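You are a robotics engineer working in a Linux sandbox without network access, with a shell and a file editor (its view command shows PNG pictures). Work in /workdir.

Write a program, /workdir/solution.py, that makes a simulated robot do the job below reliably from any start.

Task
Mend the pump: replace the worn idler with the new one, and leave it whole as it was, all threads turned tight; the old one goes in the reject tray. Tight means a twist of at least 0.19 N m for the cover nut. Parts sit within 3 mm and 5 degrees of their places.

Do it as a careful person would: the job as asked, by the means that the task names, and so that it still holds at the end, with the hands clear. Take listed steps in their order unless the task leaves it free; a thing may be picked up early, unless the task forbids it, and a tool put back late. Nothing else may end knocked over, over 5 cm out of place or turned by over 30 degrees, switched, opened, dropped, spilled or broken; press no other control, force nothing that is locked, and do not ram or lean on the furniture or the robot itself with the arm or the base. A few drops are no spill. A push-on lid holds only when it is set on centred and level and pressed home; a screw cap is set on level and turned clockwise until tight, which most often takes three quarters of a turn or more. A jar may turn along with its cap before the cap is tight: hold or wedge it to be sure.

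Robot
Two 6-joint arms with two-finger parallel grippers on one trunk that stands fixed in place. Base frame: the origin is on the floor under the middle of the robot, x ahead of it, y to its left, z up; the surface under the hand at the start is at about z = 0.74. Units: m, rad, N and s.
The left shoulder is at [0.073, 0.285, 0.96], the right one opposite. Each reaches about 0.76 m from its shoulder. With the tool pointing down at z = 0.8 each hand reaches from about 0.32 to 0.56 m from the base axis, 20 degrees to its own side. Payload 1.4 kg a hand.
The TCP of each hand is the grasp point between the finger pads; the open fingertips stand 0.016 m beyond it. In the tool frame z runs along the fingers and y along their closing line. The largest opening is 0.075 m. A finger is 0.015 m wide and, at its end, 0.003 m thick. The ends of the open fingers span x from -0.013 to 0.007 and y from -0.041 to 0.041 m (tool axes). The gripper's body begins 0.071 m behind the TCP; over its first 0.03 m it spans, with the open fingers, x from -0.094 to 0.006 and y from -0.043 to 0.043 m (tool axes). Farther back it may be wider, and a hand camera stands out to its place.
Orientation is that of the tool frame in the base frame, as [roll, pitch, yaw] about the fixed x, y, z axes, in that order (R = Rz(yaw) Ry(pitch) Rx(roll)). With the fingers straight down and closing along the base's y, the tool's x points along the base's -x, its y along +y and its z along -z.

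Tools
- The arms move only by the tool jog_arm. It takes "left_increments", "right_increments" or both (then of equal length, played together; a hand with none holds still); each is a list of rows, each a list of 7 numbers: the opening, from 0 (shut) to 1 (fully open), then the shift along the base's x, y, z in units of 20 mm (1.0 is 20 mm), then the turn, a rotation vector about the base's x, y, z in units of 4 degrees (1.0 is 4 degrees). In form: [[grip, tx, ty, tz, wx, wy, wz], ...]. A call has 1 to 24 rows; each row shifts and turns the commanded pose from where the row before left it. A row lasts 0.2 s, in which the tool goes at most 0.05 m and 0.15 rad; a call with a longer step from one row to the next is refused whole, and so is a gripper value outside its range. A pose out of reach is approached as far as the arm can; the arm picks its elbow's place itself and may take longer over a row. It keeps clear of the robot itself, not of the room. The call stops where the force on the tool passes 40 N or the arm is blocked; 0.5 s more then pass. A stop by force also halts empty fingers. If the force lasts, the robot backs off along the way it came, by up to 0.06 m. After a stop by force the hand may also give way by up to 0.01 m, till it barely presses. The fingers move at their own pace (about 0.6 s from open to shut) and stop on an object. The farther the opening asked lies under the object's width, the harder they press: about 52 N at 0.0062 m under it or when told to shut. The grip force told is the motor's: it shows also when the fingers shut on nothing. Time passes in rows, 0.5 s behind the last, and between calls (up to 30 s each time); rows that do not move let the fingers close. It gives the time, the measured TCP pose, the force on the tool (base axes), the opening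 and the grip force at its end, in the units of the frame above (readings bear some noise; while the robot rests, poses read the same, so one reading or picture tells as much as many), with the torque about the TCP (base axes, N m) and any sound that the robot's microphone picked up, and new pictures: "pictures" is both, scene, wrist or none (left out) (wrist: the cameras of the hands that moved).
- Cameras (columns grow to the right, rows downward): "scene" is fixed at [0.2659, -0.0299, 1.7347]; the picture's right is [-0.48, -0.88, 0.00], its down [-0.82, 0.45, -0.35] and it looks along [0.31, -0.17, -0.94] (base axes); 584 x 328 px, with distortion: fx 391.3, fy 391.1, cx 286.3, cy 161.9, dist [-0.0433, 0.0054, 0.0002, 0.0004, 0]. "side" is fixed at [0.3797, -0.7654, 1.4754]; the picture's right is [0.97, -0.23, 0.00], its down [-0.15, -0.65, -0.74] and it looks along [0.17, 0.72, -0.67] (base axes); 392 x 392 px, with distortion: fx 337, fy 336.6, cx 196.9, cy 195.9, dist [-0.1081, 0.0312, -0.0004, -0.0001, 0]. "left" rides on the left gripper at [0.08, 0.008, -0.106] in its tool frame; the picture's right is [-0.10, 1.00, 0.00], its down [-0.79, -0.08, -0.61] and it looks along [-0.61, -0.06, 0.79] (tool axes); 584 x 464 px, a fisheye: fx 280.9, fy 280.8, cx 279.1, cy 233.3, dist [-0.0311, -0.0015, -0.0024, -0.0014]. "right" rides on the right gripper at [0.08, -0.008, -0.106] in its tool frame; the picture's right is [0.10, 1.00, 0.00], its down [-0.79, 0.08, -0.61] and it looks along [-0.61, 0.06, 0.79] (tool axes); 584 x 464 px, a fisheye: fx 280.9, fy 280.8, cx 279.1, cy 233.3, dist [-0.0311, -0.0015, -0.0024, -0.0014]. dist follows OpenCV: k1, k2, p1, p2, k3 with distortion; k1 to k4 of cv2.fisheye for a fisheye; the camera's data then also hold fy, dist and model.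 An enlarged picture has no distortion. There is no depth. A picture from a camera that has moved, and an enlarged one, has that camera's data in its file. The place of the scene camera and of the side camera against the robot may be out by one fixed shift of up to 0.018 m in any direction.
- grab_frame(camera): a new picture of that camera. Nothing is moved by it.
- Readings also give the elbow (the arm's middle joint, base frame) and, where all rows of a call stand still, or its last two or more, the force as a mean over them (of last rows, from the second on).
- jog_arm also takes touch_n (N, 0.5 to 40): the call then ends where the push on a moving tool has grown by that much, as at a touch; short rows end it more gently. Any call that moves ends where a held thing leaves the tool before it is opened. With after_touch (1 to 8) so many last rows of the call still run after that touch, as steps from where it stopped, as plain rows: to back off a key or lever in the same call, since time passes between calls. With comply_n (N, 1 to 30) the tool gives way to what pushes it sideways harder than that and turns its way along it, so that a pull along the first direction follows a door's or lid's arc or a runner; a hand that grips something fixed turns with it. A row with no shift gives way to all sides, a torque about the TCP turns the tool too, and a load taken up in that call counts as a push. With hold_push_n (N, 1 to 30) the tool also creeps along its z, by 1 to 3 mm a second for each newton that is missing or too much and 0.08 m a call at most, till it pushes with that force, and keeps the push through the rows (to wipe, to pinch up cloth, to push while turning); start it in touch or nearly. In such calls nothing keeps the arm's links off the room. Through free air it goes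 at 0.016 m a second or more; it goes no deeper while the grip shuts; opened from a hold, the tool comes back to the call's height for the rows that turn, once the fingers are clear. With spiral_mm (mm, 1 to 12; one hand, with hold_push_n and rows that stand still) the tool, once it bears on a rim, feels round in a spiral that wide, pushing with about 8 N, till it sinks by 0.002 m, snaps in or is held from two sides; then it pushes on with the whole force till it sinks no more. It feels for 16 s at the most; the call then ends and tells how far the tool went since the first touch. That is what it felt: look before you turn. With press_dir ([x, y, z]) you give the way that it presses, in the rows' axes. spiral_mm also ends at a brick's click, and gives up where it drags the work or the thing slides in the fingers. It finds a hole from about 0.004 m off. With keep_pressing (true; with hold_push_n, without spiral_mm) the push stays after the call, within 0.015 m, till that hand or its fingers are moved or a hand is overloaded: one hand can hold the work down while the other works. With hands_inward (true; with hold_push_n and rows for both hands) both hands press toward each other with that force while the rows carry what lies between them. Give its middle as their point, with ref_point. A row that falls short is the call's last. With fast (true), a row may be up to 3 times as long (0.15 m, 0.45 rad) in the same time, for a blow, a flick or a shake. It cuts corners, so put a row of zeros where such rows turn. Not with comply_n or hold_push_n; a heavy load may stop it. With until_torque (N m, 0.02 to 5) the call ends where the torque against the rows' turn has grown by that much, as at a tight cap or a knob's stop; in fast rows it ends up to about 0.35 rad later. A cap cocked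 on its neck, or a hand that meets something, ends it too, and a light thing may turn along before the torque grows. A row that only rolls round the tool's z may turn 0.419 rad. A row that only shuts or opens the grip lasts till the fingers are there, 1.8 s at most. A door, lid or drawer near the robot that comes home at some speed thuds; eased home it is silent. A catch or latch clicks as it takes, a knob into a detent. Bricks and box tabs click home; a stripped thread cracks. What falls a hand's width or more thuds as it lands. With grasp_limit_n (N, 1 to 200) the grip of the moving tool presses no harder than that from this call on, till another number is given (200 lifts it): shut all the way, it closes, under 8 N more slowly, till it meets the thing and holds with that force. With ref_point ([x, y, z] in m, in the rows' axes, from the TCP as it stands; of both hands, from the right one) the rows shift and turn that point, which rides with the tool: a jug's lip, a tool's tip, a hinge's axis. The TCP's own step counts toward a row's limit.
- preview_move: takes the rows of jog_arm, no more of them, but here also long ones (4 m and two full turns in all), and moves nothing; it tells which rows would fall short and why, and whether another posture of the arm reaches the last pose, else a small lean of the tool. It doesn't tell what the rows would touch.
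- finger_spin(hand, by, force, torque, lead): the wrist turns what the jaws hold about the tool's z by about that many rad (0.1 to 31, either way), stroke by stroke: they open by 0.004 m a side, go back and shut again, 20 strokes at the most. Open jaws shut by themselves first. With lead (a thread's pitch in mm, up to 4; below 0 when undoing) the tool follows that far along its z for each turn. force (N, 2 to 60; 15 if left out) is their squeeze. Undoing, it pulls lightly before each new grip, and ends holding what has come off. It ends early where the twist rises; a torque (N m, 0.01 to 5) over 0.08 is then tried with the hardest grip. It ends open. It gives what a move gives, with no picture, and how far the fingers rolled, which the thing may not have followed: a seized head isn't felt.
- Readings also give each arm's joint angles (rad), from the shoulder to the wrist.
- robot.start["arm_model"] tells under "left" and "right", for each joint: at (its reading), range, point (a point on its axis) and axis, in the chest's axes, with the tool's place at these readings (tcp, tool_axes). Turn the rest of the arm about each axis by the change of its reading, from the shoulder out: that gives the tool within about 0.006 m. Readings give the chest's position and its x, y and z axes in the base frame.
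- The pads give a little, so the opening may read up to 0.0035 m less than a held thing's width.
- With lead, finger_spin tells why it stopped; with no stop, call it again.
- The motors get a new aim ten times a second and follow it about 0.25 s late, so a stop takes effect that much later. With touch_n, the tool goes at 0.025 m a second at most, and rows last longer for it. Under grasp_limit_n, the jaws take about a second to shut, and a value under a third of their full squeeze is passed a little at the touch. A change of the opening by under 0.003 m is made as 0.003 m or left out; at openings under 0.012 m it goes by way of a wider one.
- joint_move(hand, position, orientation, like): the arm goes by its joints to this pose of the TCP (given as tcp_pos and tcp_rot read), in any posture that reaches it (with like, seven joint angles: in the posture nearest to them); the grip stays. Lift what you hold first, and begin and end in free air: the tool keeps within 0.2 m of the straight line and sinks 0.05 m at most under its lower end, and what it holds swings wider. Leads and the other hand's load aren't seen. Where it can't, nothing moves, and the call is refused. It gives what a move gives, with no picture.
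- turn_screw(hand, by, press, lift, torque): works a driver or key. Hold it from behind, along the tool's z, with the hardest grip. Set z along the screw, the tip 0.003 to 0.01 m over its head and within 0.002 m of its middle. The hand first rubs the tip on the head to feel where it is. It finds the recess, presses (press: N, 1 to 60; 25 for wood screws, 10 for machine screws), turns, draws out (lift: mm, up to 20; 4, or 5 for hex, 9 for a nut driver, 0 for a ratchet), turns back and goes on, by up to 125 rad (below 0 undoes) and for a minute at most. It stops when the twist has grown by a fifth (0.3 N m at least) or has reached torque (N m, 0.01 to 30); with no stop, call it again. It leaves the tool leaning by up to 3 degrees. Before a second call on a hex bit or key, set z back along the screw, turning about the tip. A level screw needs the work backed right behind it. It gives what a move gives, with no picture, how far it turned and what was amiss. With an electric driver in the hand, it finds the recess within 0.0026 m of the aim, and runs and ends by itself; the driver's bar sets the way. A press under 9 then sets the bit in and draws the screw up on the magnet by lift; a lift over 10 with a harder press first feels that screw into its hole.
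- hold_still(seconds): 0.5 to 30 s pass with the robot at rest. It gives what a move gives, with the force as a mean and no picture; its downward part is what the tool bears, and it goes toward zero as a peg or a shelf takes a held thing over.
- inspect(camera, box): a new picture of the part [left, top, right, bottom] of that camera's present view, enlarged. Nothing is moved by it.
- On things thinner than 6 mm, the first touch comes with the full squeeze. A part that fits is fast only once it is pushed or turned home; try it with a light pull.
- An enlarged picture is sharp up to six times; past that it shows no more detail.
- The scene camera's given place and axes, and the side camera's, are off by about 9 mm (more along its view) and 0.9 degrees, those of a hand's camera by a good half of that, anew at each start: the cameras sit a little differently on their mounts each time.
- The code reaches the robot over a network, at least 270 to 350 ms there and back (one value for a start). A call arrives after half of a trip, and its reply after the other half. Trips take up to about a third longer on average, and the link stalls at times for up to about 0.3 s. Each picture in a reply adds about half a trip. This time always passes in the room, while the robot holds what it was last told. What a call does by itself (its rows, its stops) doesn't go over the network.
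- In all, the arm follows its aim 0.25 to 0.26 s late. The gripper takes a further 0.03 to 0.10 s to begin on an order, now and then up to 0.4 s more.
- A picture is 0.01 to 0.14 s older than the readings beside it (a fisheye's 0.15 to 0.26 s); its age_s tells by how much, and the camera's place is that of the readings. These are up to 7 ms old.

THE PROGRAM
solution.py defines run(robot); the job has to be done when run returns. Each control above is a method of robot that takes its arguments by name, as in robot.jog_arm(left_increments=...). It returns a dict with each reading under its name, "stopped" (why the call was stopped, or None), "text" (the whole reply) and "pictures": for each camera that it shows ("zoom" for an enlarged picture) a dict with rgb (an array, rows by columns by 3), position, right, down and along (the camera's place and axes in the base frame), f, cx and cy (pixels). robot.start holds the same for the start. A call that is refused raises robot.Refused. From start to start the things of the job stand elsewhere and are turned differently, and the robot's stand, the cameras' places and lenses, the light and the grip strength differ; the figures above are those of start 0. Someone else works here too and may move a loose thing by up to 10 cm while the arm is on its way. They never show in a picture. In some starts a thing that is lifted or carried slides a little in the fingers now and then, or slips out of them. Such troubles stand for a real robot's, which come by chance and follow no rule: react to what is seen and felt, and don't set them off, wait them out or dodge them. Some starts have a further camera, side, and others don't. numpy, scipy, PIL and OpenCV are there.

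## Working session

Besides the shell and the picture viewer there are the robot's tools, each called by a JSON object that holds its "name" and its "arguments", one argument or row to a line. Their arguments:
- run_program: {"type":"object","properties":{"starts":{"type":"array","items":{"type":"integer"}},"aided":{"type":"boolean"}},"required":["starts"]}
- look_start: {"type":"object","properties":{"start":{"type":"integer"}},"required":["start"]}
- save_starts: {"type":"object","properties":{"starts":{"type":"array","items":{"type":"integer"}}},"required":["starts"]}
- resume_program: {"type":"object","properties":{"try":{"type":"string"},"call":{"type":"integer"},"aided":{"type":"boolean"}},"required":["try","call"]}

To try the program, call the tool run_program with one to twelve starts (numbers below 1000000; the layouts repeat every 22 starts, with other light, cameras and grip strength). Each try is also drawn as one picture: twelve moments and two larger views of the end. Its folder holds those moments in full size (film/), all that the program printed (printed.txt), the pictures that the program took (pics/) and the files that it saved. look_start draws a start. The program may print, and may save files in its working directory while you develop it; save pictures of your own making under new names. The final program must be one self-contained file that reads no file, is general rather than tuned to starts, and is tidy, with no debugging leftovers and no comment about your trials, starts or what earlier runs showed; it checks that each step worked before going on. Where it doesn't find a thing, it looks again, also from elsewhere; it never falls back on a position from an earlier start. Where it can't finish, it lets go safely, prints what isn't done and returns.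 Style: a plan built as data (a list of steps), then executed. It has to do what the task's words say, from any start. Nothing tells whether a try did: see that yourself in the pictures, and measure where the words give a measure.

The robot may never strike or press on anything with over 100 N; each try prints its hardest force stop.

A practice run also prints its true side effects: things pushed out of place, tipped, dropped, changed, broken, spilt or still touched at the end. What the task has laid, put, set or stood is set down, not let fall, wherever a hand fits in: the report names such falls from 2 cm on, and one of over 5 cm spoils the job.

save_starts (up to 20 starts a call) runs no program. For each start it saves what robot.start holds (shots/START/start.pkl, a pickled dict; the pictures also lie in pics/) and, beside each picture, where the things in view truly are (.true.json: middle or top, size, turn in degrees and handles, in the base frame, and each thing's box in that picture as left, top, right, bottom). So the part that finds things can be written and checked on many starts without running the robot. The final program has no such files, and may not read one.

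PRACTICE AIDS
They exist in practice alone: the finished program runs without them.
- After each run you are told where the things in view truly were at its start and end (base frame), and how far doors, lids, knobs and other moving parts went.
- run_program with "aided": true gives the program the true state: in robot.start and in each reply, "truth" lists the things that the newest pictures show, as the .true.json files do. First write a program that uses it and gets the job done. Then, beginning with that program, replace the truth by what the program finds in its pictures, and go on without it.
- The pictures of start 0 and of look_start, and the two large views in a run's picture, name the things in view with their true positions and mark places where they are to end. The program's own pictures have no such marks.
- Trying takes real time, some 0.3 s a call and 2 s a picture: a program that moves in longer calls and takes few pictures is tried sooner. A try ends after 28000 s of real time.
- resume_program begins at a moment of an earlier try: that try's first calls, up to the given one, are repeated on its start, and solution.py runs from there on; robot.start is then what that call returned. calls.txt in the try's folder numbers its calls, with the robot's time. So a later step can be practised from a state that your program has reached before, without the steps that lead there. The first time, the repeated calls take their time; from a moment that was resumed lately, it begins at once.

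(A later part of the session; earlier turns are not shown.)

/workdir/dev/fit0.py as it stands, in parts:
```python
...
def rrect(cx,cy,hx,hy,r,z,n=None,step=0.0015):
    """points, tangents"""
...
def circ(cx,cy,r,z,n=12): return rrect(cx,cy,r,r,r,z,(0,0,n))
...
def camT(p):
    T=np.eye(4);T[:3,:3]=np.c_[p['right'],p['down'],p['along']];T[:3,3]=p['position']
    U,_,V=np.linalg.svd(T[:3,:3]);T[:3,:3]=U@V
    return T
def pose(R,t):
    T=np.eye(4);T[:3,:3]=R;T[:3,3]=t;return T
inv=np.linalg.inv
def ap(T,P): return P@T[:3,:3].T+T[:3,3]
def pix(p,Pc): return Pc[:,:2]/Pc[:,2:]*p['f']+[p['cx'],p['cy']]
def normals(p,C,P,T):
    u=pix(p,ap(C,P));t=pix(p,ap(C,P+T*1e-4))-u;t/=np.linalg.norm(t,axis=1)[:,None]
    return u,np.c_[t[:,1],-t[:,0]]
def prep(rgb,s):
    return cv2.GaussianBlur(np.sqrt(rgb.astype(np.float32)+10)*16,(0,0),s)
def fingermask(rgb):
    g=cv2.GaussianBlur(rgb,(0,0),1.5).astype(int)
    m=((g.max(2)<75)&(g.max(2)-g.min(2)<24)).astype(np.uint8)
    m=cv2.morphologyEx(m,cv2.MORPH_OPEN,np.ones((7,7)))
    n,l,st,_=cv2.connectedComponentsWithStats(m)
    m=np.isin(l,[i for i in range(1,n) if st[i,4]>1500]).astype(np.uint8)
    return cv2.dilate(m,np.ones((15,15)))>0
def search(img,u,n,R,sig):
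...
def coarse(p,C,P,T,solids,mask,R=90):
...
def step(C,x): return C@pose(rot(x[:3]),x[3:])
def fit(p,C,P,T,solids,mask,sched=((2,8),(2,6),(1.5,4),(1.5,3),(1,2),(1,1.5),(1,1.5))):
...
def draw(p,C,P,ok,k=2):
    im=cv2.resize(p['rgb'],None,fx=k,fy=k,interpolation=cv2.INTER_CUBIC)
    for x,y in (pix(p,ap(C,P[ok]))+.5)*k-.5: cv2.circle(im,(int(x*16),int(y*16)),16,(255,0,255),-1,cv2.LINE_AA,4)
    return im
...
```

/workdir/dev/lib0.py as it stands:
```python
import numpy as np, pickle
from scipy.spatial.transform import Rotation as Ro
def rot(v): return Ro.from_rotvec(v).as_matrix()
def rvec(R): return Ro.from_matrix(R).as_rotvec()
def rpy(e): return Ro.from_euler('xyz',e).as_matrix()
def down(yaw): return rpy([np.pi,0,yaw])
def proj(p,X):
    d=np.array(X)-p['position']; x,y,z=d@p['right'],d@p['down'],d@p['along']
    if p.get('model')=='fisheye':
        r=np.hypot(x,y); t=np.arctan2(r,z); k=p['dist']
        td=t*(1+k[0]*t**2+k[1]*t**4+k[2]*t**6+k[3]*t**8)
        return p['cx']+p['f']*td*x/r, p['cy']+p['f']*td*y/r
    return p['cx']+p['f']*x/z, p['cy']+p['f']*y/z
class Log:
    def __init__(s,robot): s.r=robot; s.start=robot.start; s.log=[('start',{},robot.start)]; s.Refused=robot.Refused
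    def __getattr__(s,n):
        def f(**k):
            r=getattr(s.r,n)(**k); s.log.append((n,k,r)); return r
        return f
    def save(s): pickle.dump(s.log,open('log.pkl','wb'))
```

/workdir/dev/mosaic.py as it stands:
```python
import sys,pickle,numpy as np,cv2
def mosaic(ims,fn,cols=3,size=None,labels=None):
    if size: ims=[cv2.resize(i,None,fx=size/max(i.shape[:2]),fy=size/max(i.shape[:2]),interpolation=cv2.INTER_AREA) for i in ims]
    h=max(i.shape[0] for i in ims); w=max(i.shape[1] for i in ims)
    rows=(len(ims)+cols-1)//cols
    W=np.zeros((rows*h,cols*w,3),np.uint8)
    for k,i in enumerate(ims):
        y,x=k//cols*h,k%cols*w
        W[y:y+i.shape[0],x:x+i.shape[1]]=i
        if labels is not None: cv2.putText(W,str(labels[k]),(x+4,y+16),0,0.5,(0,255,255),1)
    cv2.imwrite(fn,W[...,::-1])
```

View /workdir/dev/m1.png

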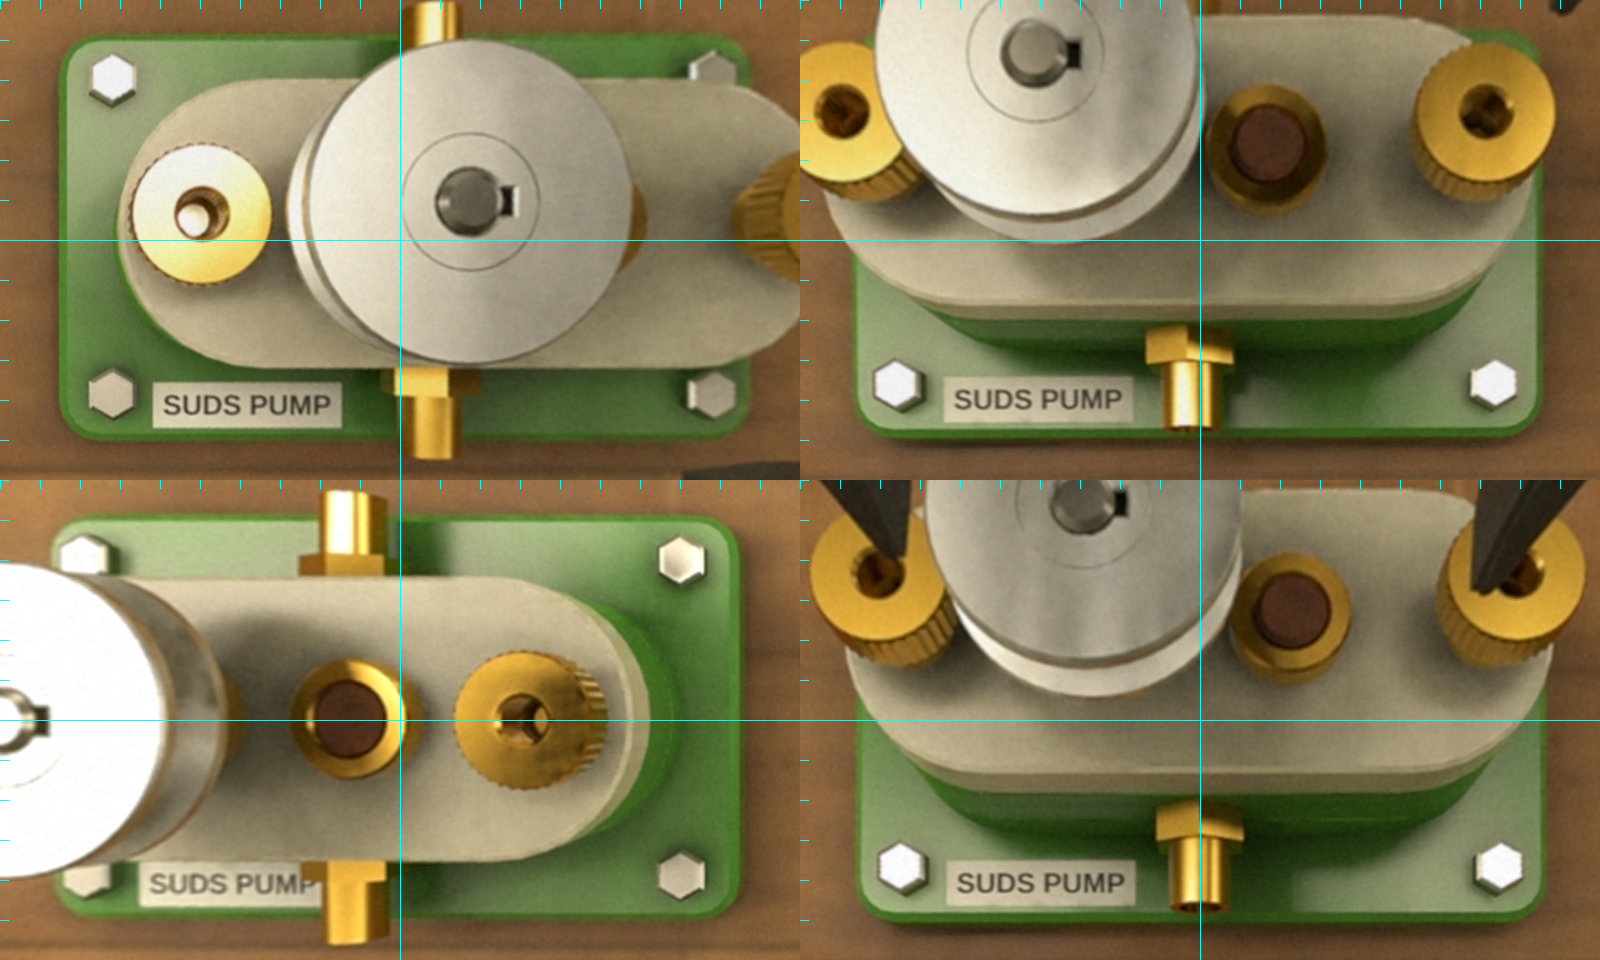

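```bash
cd /workdir/dev; cat > ba.py <<'E'
from fit0 import *
from mosaic import *
m=1e-3
def poly(V,z,n):
    V=np.array(V,float);P=[];T=[]
    for k,(a,b) in enumerate(zip(V,np.roll(V,-1,0))):
        nn=n if np.isscalar(n) else n[k%len(n)]
        s=(np.arange(nn)+1)/(nn+1);P.append(a+s[:,None]*(b-a));T.append(np.tile((b-a)/np.linalg.norm(b-a),(nn,1)))
    P=np.vstack(P);T=np.vstack(T);return np.c_[P,np.full(len(P),z)],np.c_[T,np.zeros(len(P))]
def hexa(cx,cy,r,z):
    a=np.radians(30+60*np.arange(6));return poly(np.c_[cx+r*np.cos(a),cy+r*np.sin(a)],z,3)
def cat(E): return np.vstack([e[0] for e in E])*m,np.vstack([e[1] for e in E])
def bundle(model,par,free,views,iters=8,sigs=(4,3,2,2,1.5,1.5,1.2,1.2)):
    """views: list of dict(p,C,mask); model(par,view)->P,T,S"""
    for it,sig in enumerate(sigs):
        n=len(free);H=np.eye(n)*.3;b=np.zeros(n);st=[]
        for v in views:
            P,T,S=model(par,v)
            C,ok,off,g=fit(v['p'],v['C'],P,T,S,v['mask'],((1 if sig<3 else 1.5,sig),));v['C']=C;v['ok']=ok;v['P']=P
            p=v['p'];u,nn=normals(p,C,P[ok],T[ok]);off,g=search(prep(p['rgb'],.9),u,nn,int(2.5*sig+2),sig)
            J=np.stack([((pix(p,ap(step(C,e*1e-5),P[ok]))-u)*nn).sum(1)/1e-5 for e in np.eye(6)],1)
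            K=np.stack([((pix(p,ap(C,model({**par,k:par[k]+.01},v)[0][ok]))-u)*nn).sum(1)/.01 for k in free],1)
            w=g/(g+8)/(1+(off/(.4*sig))**2)
            A=np.linalg.inv(J.T@(J*w[:,None]));B=J.T@(K*w[:,None])
            H+=K.T@(K*w[:,None])-B.T@A@B;b+=K.T@(w*off)-B.T@A@(J.T@(w*off));st.append((A,B));v['off']=off;v['g']=g
        d=np.linalg.solve(H,b)
        for k,x in zip(free,d): par[k]+=x
        for v,(A,B) in zip(views,st): v['C']=step(v['C'],-A@B@d)
    sd=np.sqrt(np.diag(np.linalg.inv(H)))
    print(' '.join(f'{k}={par[k]:.2f}({s:.2f})' for k,s in zip(free,sd)))
    print('med',[round(float(np.median(abs(v['off']))),2) for v in views])
E
cat > t2.py <<'E'
from ba import *
L=pickle.load(open('../runs/004_start0/log.pkl','rb'))
W=pose(rot([0,0,-np.pi/2]),[.47,-.2,.74])
par=dict(px=86,py=50,pr=10,pz=7,pc=2,pcz=9,bx=73,by=38,br=5.5,bz=14,lx0=-63,lx1=-16,ly0=-46,ly1=-35,cx=72,cy=29,cr=28,cz=56,cc=1,cb=42,cbx=72,cby=29,cbr=28,nr=12.6,nz=77,ur=25.7,uz=98,ux=18,hr=10.7,hz=63,sx=58,nh=4.5,ug=11)
def model(q,v=None):
    globals().update(q)
    E=[rrect(0,0,px,py,pr,pz,(50,28,6)),rrect(0,0,px-pc,py-pc,pr-pc,pcz,(50,28,6))]
    E+=[hexa(a*bx,b*by,br,bz) for a in(1,-1) for b in (1,-1)]
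    E+=[poly([(lx0,ly0),(lx1,ly0),(lx1,ly1),(lx0,ly1)],pcz,(20,5))]
    E+=[rrect(0,0,cx,cy,cr,cz,(40,0,20)),rrect(0,0,cbx,cby,cbr,cb,(40,0,20)),circ(sx,0,nr,nz),circ(-sx,0,nr,nz),circ(sx,0,nh,nz,5),circ(-sx,0,nh,nz,5),circ(-ux,0,ur,uz,20),circ(-ux,0,ug,uz,8),circ(ux,0,hr,hz)]
    S=np.array([(0,0,71.5,28.5,28,8,55.5),(58,0,12.6,12.6,12.6,66,76.8),(-58,0,12.6,12.6,12.6,66,76.8),(-18,0,25.6,25.6,25.6,82,97.8),(0,0,6,50,1,20,32),(0,0,10,36,1,16,36)])*m
    return *cat(E),S
if __name__=='__main__':
    V=[]
    for i,(n,k,r) in enumerate(L):
        if n!='inspect' or i>80: continue
        p=r['pictures']['zoom'];mask=fingermask(p['rgb']);P,T,S=model(par)
        V.append(dict(p=p,mask=mask,i=i,C=fit(p,coarse(p,inv(camT(p))@W,P,T,S,mask),P,T,S,mask)[0]))
    bundle(model,par,[k for k in par if k not in('sx','nz','cc')],V[:10])
    bundle(model,par,[k for k in par if k not in('sx','nz','cc')],V[:10])
    for v in V:
        P,T,S=model(par);C=fit(v['p'],v['C'],P,T,S,v['mask'])[0];p=v['p']
        print(v['i'],np.round(np.degrees(rvec((W@inv(C))[:3,:3]@camT(p)[:3,:3].T)),2),np.round(1000*((W@inv(C))[:3,3]-p['position']),1))
    mosaic([draw(v['p'],v['C'],v['P'],v['ok'],3)[250:1400,300:1450] for v in (V[3],V[5])],'m1.png',2,900)
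E
time python3 t2.py
```

```text
px=85.11(0.07) py=50.11(0.06) pr=10.54(0.12) pz=9.62(0.20) pc=2.02(0.03) pcz=11.97(0.18) bx=71.99(0.07) by=38.02(0.05) br=5.55(0.03) bz=16.58(0.18) lx0=-62.14(0.10) lx1=-15.86(0.10) ly0=-46.65(0.06) ly1=-35.36(0.06) cx=72.23(0.09) cy=29.11(0.03) cr=29.50(0.19) cz=55.01(0.10) cb=44.48(0.19) cbx=72.19(0.10) cby=29.64(0.05) cbr=29.93(0.23) nr=12.34(0.02) ur=25.50(0.02) uz=97.76(0.08) ux=18.12(0.03) hr=11.35(0.04) hz=62.99(0.12) nh=4.92(0.03) ug=11.27(0.04)
med [0.15, 0.17, 0.22, 0.17, 0.2, 0.18, 0.26, 0.24, 0.19, 0.25]
px=85.11(0.07) py=50.11(0.06) pr=10.56(0.12) pz=9.70(0.20) pc=2.03(0.03) pcz=11.99(0.18) bx=71.98(0.07) by=38.01(0.05) br=5.55(0.03) bz=16.59(0.18) lx0=-62.14(0.10) lx1=-15.86(0.09) ly0=-46.65(0.06) ly1=-35.36(0.06) cx=72.21(0.09) cy=29.11(0.03) cr=29.49(0.19) cz=55.02(0.10) cb=45.15(0.18) cbx=72.22(0.10) cby=29.84(0.04) cbr=30.25(0.23) nr=12.34(0.02) ur=25.50(0.02) uz=97.75(0.08) ux=18.12(0.03) hr=11.35(0.04) hz=62.97(0.12) nh=4.92(0.03) ug=11.27(0.04)
med [0.15, 0.17, 0.2, 0.16, 0.18, 0.18, 0.27, 0.26, 0.19, 0.25]
3 [-0.01  0.85 -3.6 ] [-1.4  3.5 14.8]
5 [ 0.02  0.88 -3.39] [-2.1  5.4 14.9]
7 [-0.13  0.58 -3.3 ] [ 3.6  5.9 13.4]
9 [-0.39  0.62 -3.26] [ 7.5  3.1 11.7]
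11 [-0.44  0.37 -3.34] [ 7.4  2.1 12.4]
13 [ 0.15  0.84 -3.41] [-1.9  5.4 14.9]
15 [-0.14  1.36 -3.74] [-5.5 -1.9 14. ]
17 [-0.46  1.54 -3.39] [-5.1 -4.5 12.9]
19 [-0.49  1.43 -3.47] [-4.8 -7.3 13.7]
21 [-0.45  1.32 -3.37] [-4.8 -5.9 13.6]
26 [-0.36  1.34 -3.35] [-4.9 -5.9 13.6]
31 [-0.56  1.5  -3.59] [-4.7 -7.8 12.9]
36 [-0.59  1.52 -3.61] [-4.5 -7.6 12.9]
41 [-0.46  1.31 -3.55] [-5.  -7.7 13.6]
46 [-0.43  1.32 -3.57] [-4.7 -8.3 13.6]
51 [-0.59  1.52 -3.39] [-4.9 -5.3 12.8]
56 [-0.51  1.49 -3.39] [-5.  -5.3 12.9]
61 [-0.47  1.34 -3.58] [-5.1 -7.7 13.4]
66 [-0.51  1.4  -3.57] [-4.8 -7.5 12.8]
71 [-0.5   1.36 -3.56] [-4.9 -7.6 13.7]
76 [-0.5   1.36 -3.56] [-5.1 -7.6 14. ]
real	0m20.461s
user	0m19.895s
sys	0m0.452s
```

View /workdir/dev/m1.png

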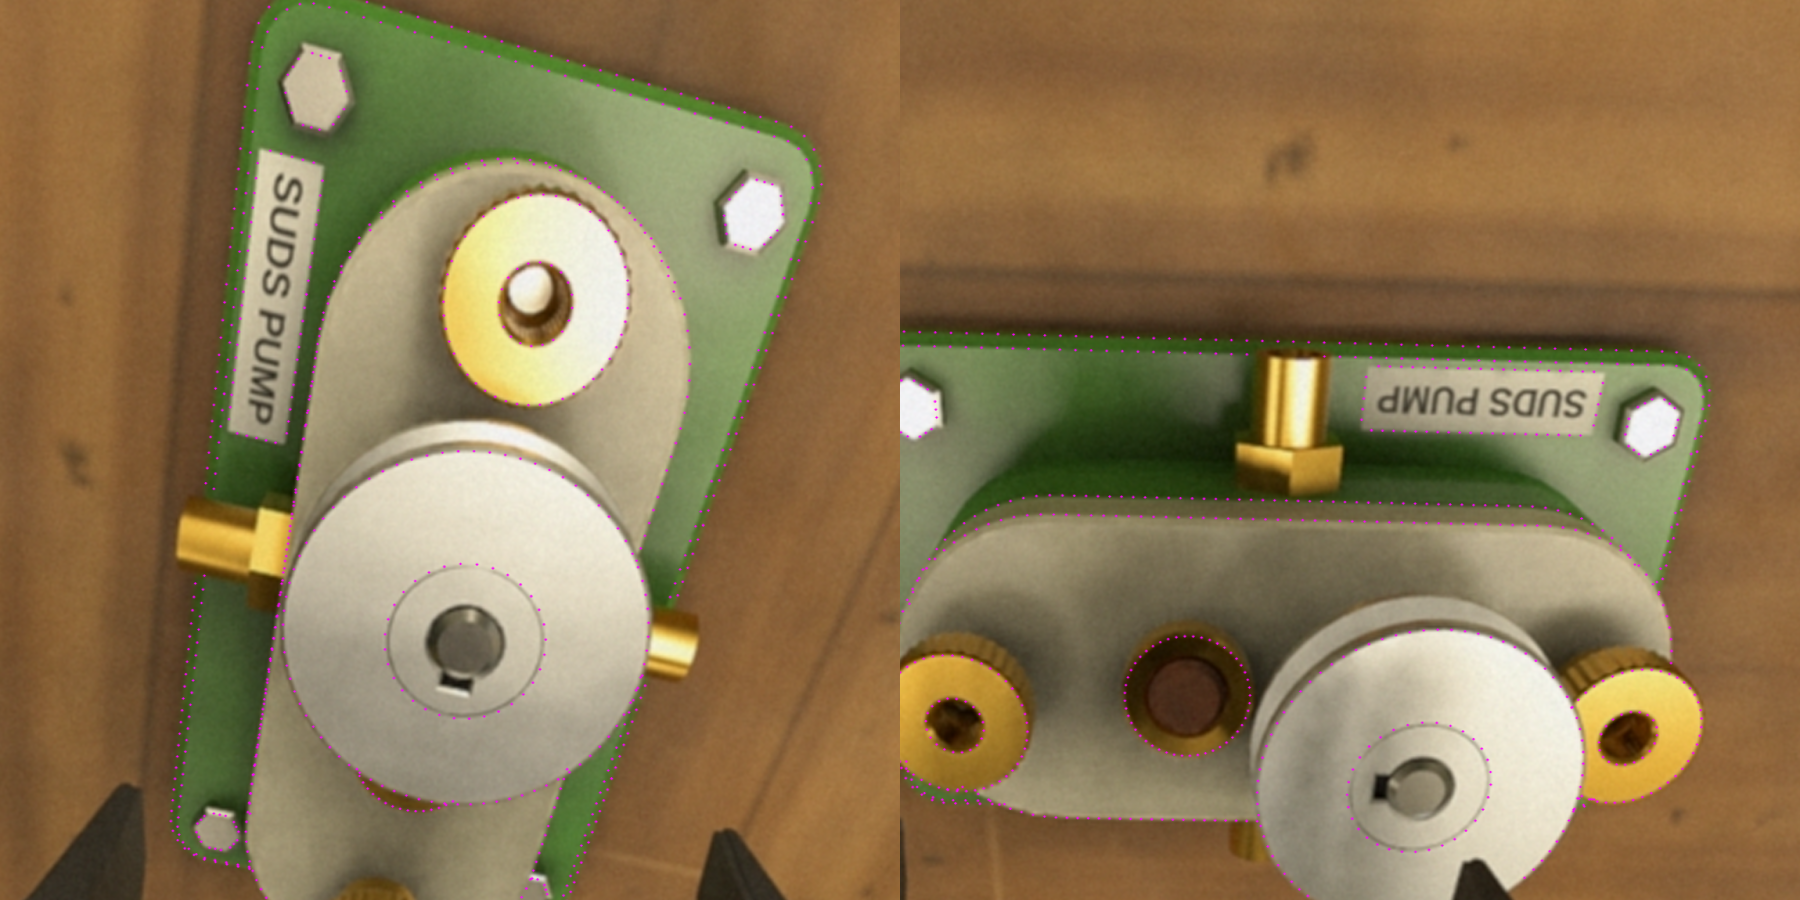

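```bash
cd /workdir/dev; cat > t3.py <<'E'
from fit0 import *
from mosaic import *
ims=[];out=[]
for s in range(26):
  d=pickle.load(open(f'../shots/{s}/start.pkl','rb'))
  for h in('right','left'):
    p=d['pictures'][h]
    Tt=pose(rpy(d[h+'_tcp_rot']),d[h+'_tcp_pos'])
    M=inv(Tt)@camT(p)
    if s==0: print(M.round(4))
    tips=[]
    for sy in(-1,1):
        u,v=proj(p,ap(Tt,np.array([[.005,sy*.039,.016]]))[0])
        u,v=int(round(u)),int(round(v))
        c=p['rgb'][v-30:v+30,u-30:u+30]
        c=cv2.resize(c,None,fx=2,fy=2,interpolation=cv2.INTER_CUBIC);cv2.circle(c,(60,60),2,(0,255,255))
        if h=='right': ims.append(c)
mosaic(ims,'m1.png',14)
E
python3 t3.py; cd ..; cat > solution.py <<'E'
import sys,os
sys.path.insert(0,'/workdir/dev')
from lib0 import *
def run(robot):
    robot=Log(robot)
    s=robot.start
    cur=np.array(s['right_tcp_pos']); R=rpy(s['right_tcp_rot'])
    def go(t,Rn,pic='both',g=1):
        nonlocal cur,R
        d=np.array(t)-cur; w=rvec(Rn@R.T); n=max(1,int(np.ceil(max(np.linalg.norm(d)/0.025,np.linalg.norm(w)/0.13))))
        rows=[[g,*(d/n/0.02),*(np.degrees(w)/n/4)]]*n+[[g,0,0,0,0,0,0]]*2
        r=robot.jog_arm(right_increments=rows,pictures=pic)
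        cur=np.array(t); R=Rn
        return r
    def look(r,cam,h):
        p=robot.grab_frame(camera=cam)['pictures'][cam]
        u,v=proj(p,np.array(r['right_tcp_pos'])+[0,0,.02])
        robot.inspect(camera=cam,box=[int(u-h),int(v-h),int(u+h),int(v+h)])
    for yaw,g in[(180,1),(180,0.2),(180,0),(225,1),(270,1),(270,.35)]:
        r=go([.36,-.18,.96],down(np.radians(yaw)),'none',g);r=go(cur,R,'none',g)
        look(r,'left',70);look(r,'side',32)
    robot.save()
E
```

```text
[[ 9.650e-02 -7.864e-01 -6.101e-01  7.890e-02]
 [ 9.953e-01  7.600e-02  5.940e-02 -8.300e-03]
 [-3.000e-04 -6.130e-01  7.901e-01 -1.048e-01]
 [ 0.000e+00  0.000e+00  0.000e+00  1.000e+00]]
[[-9.840e-02 -7.865e-01 -6.097e-01  8.050e-02]
 [ 9.951e-01 -7.830e-02 -5.960e-02  6.800e-03]
 [-9.000e-04 -6.126e-01  7.904e-01 -1.057e-01]
 [ 0.000e+00  0.000e+00  0.000e+00  1.000e+00]]
```

View /workdir/dev/m1.png

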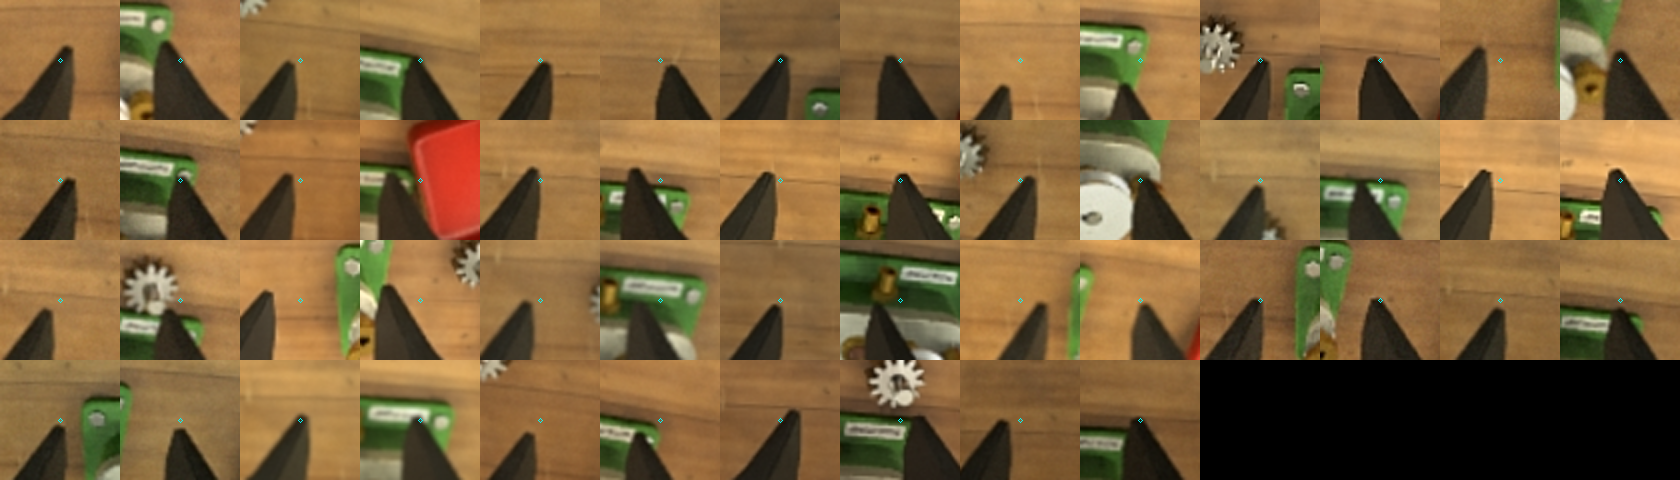

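{"name": "run_program", "arguments": {
  "starts": [0],
  "aided": true
}}

```text
start 0: the program ran to its end; ended at 32 s after 36 calls; force stops 0; side effects: none; picture: runs/005_start0/film.png
truly, at the start (base frame, m): idler middle [0.614, -0.168, 0.76], turned -140.0 degrees; pump cover middle [0.47, -0.2, 0.792], turned -90.0 degrees; pump pulley middle [0.47, -0.182, 0.83], turned -90.0 degrees; cover nut middle [0.47, -0.142, 0.806], turned -90.0 degrees; cover nut middle [0.47, -0.258, 0.806], turned -90.0 degrees; worn idler middle [0.471, -0.219, 0.784], turned 75.0 degrees; pump scrap top [0.495, 0.07, 0.744], turned -87.0 degrees; reject tray middle [0.495, 0.07, 0.754], turned -87.0 degrees; safety goggles middle [0.625, -0.46, 0.777], turned -102.0 degrees
truly, at the end (base frame, m): driving gear middle [0.47, -0.182, 0.801], turned -90.0 degrees; idler middle [0.614, -0.168, 0.76], turned -140.0 degrees; pump cover middle [0.47, -0.2, 0.792], turned -90.0 degrees; pump pulley middle [0.47, -0.182, 0.83], turned -90.0 degrees; cover nut middle [0.47, -0.142, 0.806], turned -90.0 degrees; cover nut middle [0.47, -0.258, 0.806], turned -90.0 degrees; worn idler middle [0.471, -0.219, 0.784], turned 75.0 degrees; pump scrap top [0.495, 0.07, 0.744], turned -87.0 degrees; reject tray middle [0.495, 0.07, 0.754], turned -87.0 degrees; safety goggles middle [0.625, -0.46, 0.777], turned -102.0 degrees; rubber mallet middle [0.655, 0.13, 0.769], turned -86.0 degrees
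```

```bash
cd /workdir/dev; python3 -c "
from mosaic import *
from fit0 import *
L=pickle.load(open('../runs/005_start0/log.pkl','rb'))
Z=[(i,r['pictures']['zoom']['rgb']) for i,(n,k,r) in enumerate(L) if n=='inspect']
Z=[Z[k] for k in (0,2,4,8,10,1)]
mosaic([(255*(z[1]/255)**.6).astype(np.uint8) for z in Z],'m1.png',3,520,[z[0] for z in Z])
"
```

```text
(no output)
```

View /workdir/dev/m1.png

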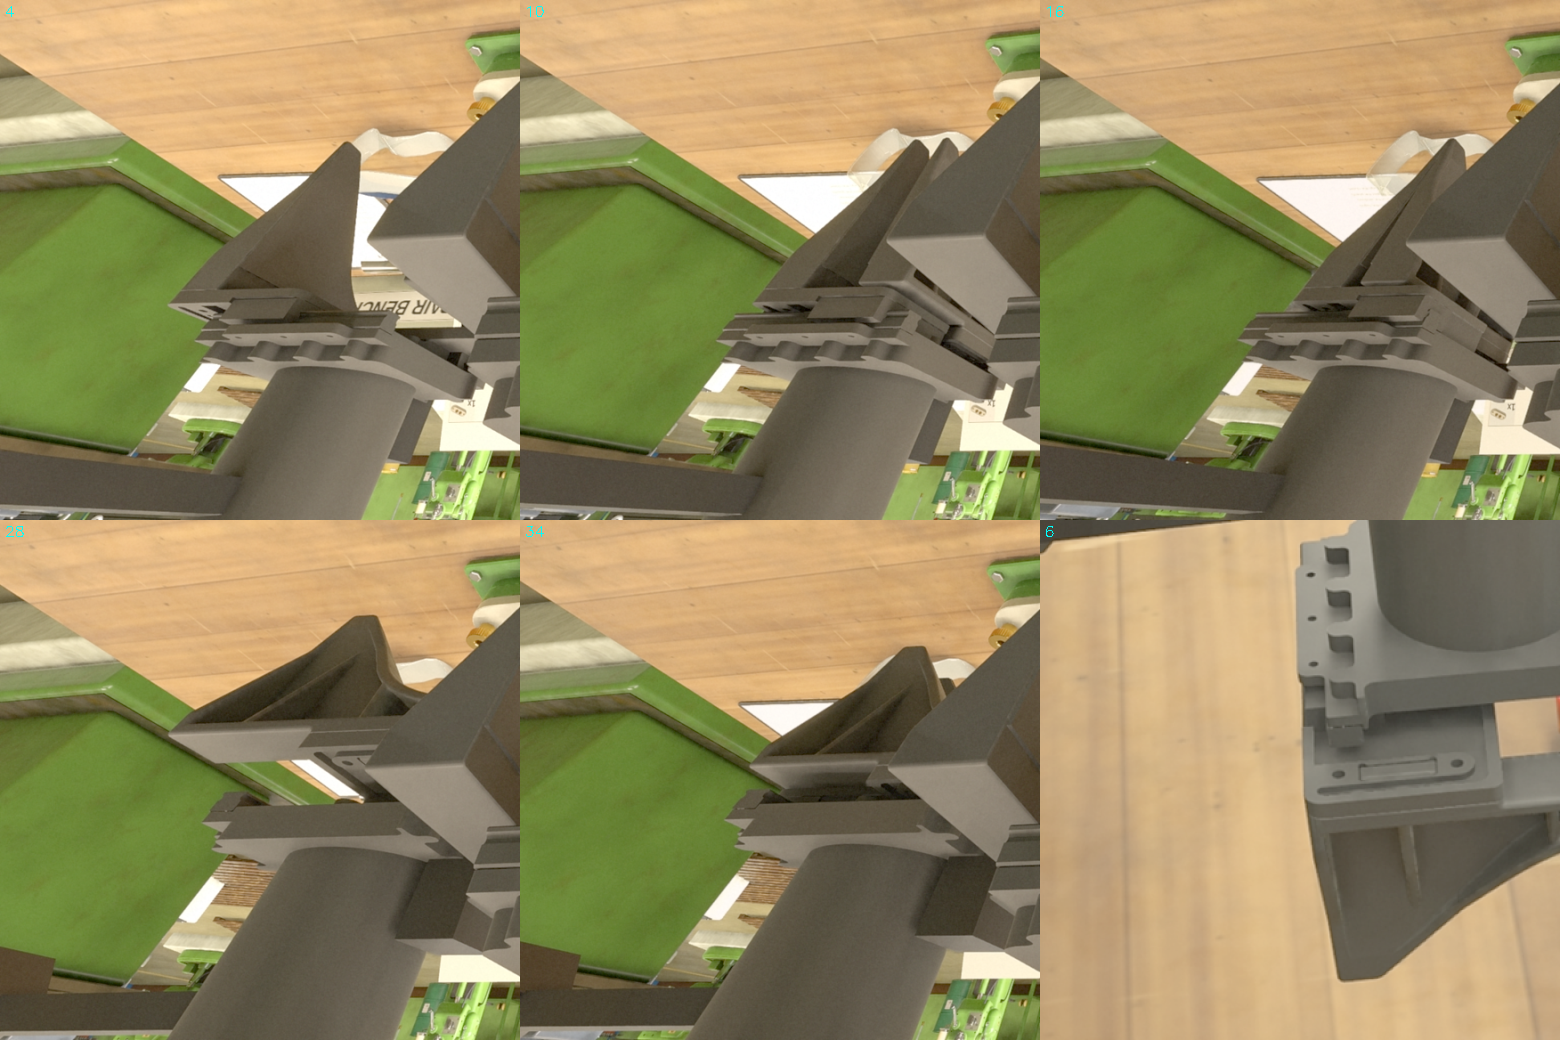

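```bash
cd /workdir/dev; python3 -c "
from mosaic import *
from fit0 import *
L=pickle.load(open('../runs/004_start0/log.pkl','rb'))
for i in (82,85,88,91): print(i,L[i-1][2]['right_gripper_width'],L[i-1][2]['right_gripper_force'],L[i][2]['pictures']['zoom']['f'])
g=lambda a:(255*(a/255)**.55).astype(np.uint8)
mosaic([g(L[i][2]['pictures']['zoom']['rgb'][170:420,50:540]) for i in (82,88)],'m1.png',2,880)
for i,(n,k,r) in enumerate(L):
  if n=='inspect' and i<20:
    p=r['pictures']['zoom'];q=L[i-1][2]
    M=inv(pose(rpy(q['right_tcp_rot']),q['right_tcp_pos']))@camT(p);print(M[:3,3].round(4),np.degrees(Ro.from_matrix(M[:3,:3]).as_euler('xyz')).round(2))
"
```

```text
82 0.0531 0.0 754.7
85 0.0259 0.1 754.7
88 0.0131 0.1 754.7
91 0.0 40.1 754.7
[ 0.0787 -0.0083 -0.1053] [-3.778e+01  3.000e-02  8.443e+01]
[ 0.0789 -0.0084 -0.1051] [-3.785e+01  1.000e-02  8.446e+01]
[ 0.0789 -0.0082 -0.1052] [-3.780e+01  2.000e-02  8.454e+01]
[ 0.0791 -0.0076 -0.1051] [-3.770e+01  8.000e-02  8.472e+01]
[ 0.0789 -0.0082 -0.1051] [-3.769e+01 -1.000e-02  8.447e+01]
[ 0.0788 -0.0082 -0.1052] [-3.775e+01  5.000e-02  8.445e+01]
[ 0.0788 -0.0082 -0.105 ] [-3.783e+01 -5.000e-02  8.442e+01]
[ 0.0788 -0.0086 -0.1054] [-3.770e+01 -2.000e-02  8.442e+01]
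[ 0.0785 -0.0083 -0.1051] [-37.76  -0.17  84.46]
```

View /workdir/dev/m1.png

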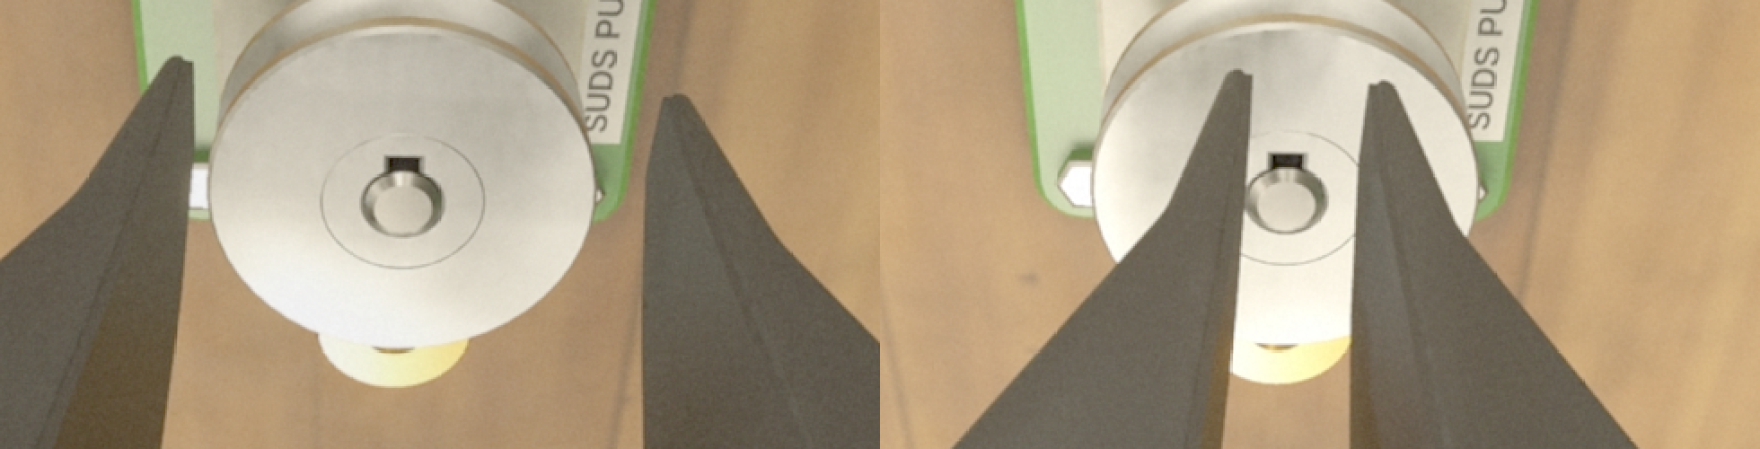

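```bash
cd /workdir/dev; cat > t4.py <<'E'
from ba import *
from scipy.optimize import least_squares
L=pickle.load(open('../runs/004_start0/log.pkl','rb'))
M0=pose(Ro.from_euler('xyz',[-37.77,0,84.45],degrees=True).as_matrix(),[.0788,-.0082,-.1052])
par=dict(x2=5,y2=25,x1=5,y1=8,z1=-10,y0=2.3,yi0=.3,xi1=-6,yi1=.3,xi2=-28,yi2=.8,x0=5,tx=0,ty=0,tz=0,rx=0,ry=0,rz=0)
def seg(a,b,n):
    a=np.array(a,float);b=np.array(b,float);s=(np.arange(n)+1)/(n+1)
    return a+s[:,None]*(b-a),np.tile((b-a)/np.linalg.norm(b-a),(n,1))
def model(q,w):
    globals().update(q);E=[]
    for s in(1,-1):
        V=[(x2,y2,-35),(x1,y1,z1),(x0,y0,16),(x0,yi0,16),(xi1,yi1,16),(xi2,yi2,-15)]
        V=[(x,s*(w/2+y),z) for x,y,z in V]
        E+=[seg(a,b,n) for a,b,n in zip(V,V[1:],(20,20,3,10,25))]
    return cat(E)
def C(q): return inv(pose(rot(np.radians([q['rx'],q['ry'],q['rz']]))@M0[:3,:3],M0[:3,3]+np.array([q['tx'],q['ty'],q['tz']])*m))
V=[(L[i][2]['pictures']['zoom'],w) for i,w in((5,75),(13,75),(17,75),(19,75),(82,52.9),(85,26.1),(88,12.9))]
par.update(tx=-4,ty=-1,tz=0)
def res(q,D): return np.concatenate([((pix(p,ap(C(q),model(q,w)[0]))-u)*n).sum(1)*g for (p,w),(u,n,g) in zip(V,D)])
for sig in(12,10,8,6,4,3,2,2,1.5,1.5):
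    free=['tx','ty','tz'] if sig>8 else [k for k in par if k not in('x0','ry')]
    D=[]
    for p,w in V:
        u,n=normals(p,C(par),*model(par,w));off,g=search(prep(p['rgb'],1.2),u,n,int(2.5*sig+2),sig);D.append((u+n*off[:,None],n,g/(g+8)))
    x0_=np.array([par[k] for k in free],float)
    r=least_squares(lambda x:np.r_[res({**par,**dict(zip(free,x))},D),(x-x0_)*.3],x0_,loss='cauchy',f_scale=.4*sig)
    par.update(zip(free,r.x))
print({k:round(float(v),2) for k,v in par.items()},np.median(abs(r.fun)))
mosaic([draw(p,C(par),model(par,w)[0],slice(None))[300:1000] for p,w in(V[2],V[5])],'m1.png',2,900)
E
python3 t4.py
```

```text
{'x2': 5.04, 'y2': 17.52, 'x1': 4.85, 'y1': 7.63, 'z1': -10.87, 'y0': 2.8, 'yi0': 0.07, 'xi1': -7.44, 'yi1': -0.02, 'xi2': -33.62, 'yi2': 0.82, 'x0': 5.0, 'tx': 2.37, 'ty': -0.02, 'tz': -12.1, 'rx': -0.5, 'ry': 0.0, 'rz': 0.36} 0.20205837907617474
```

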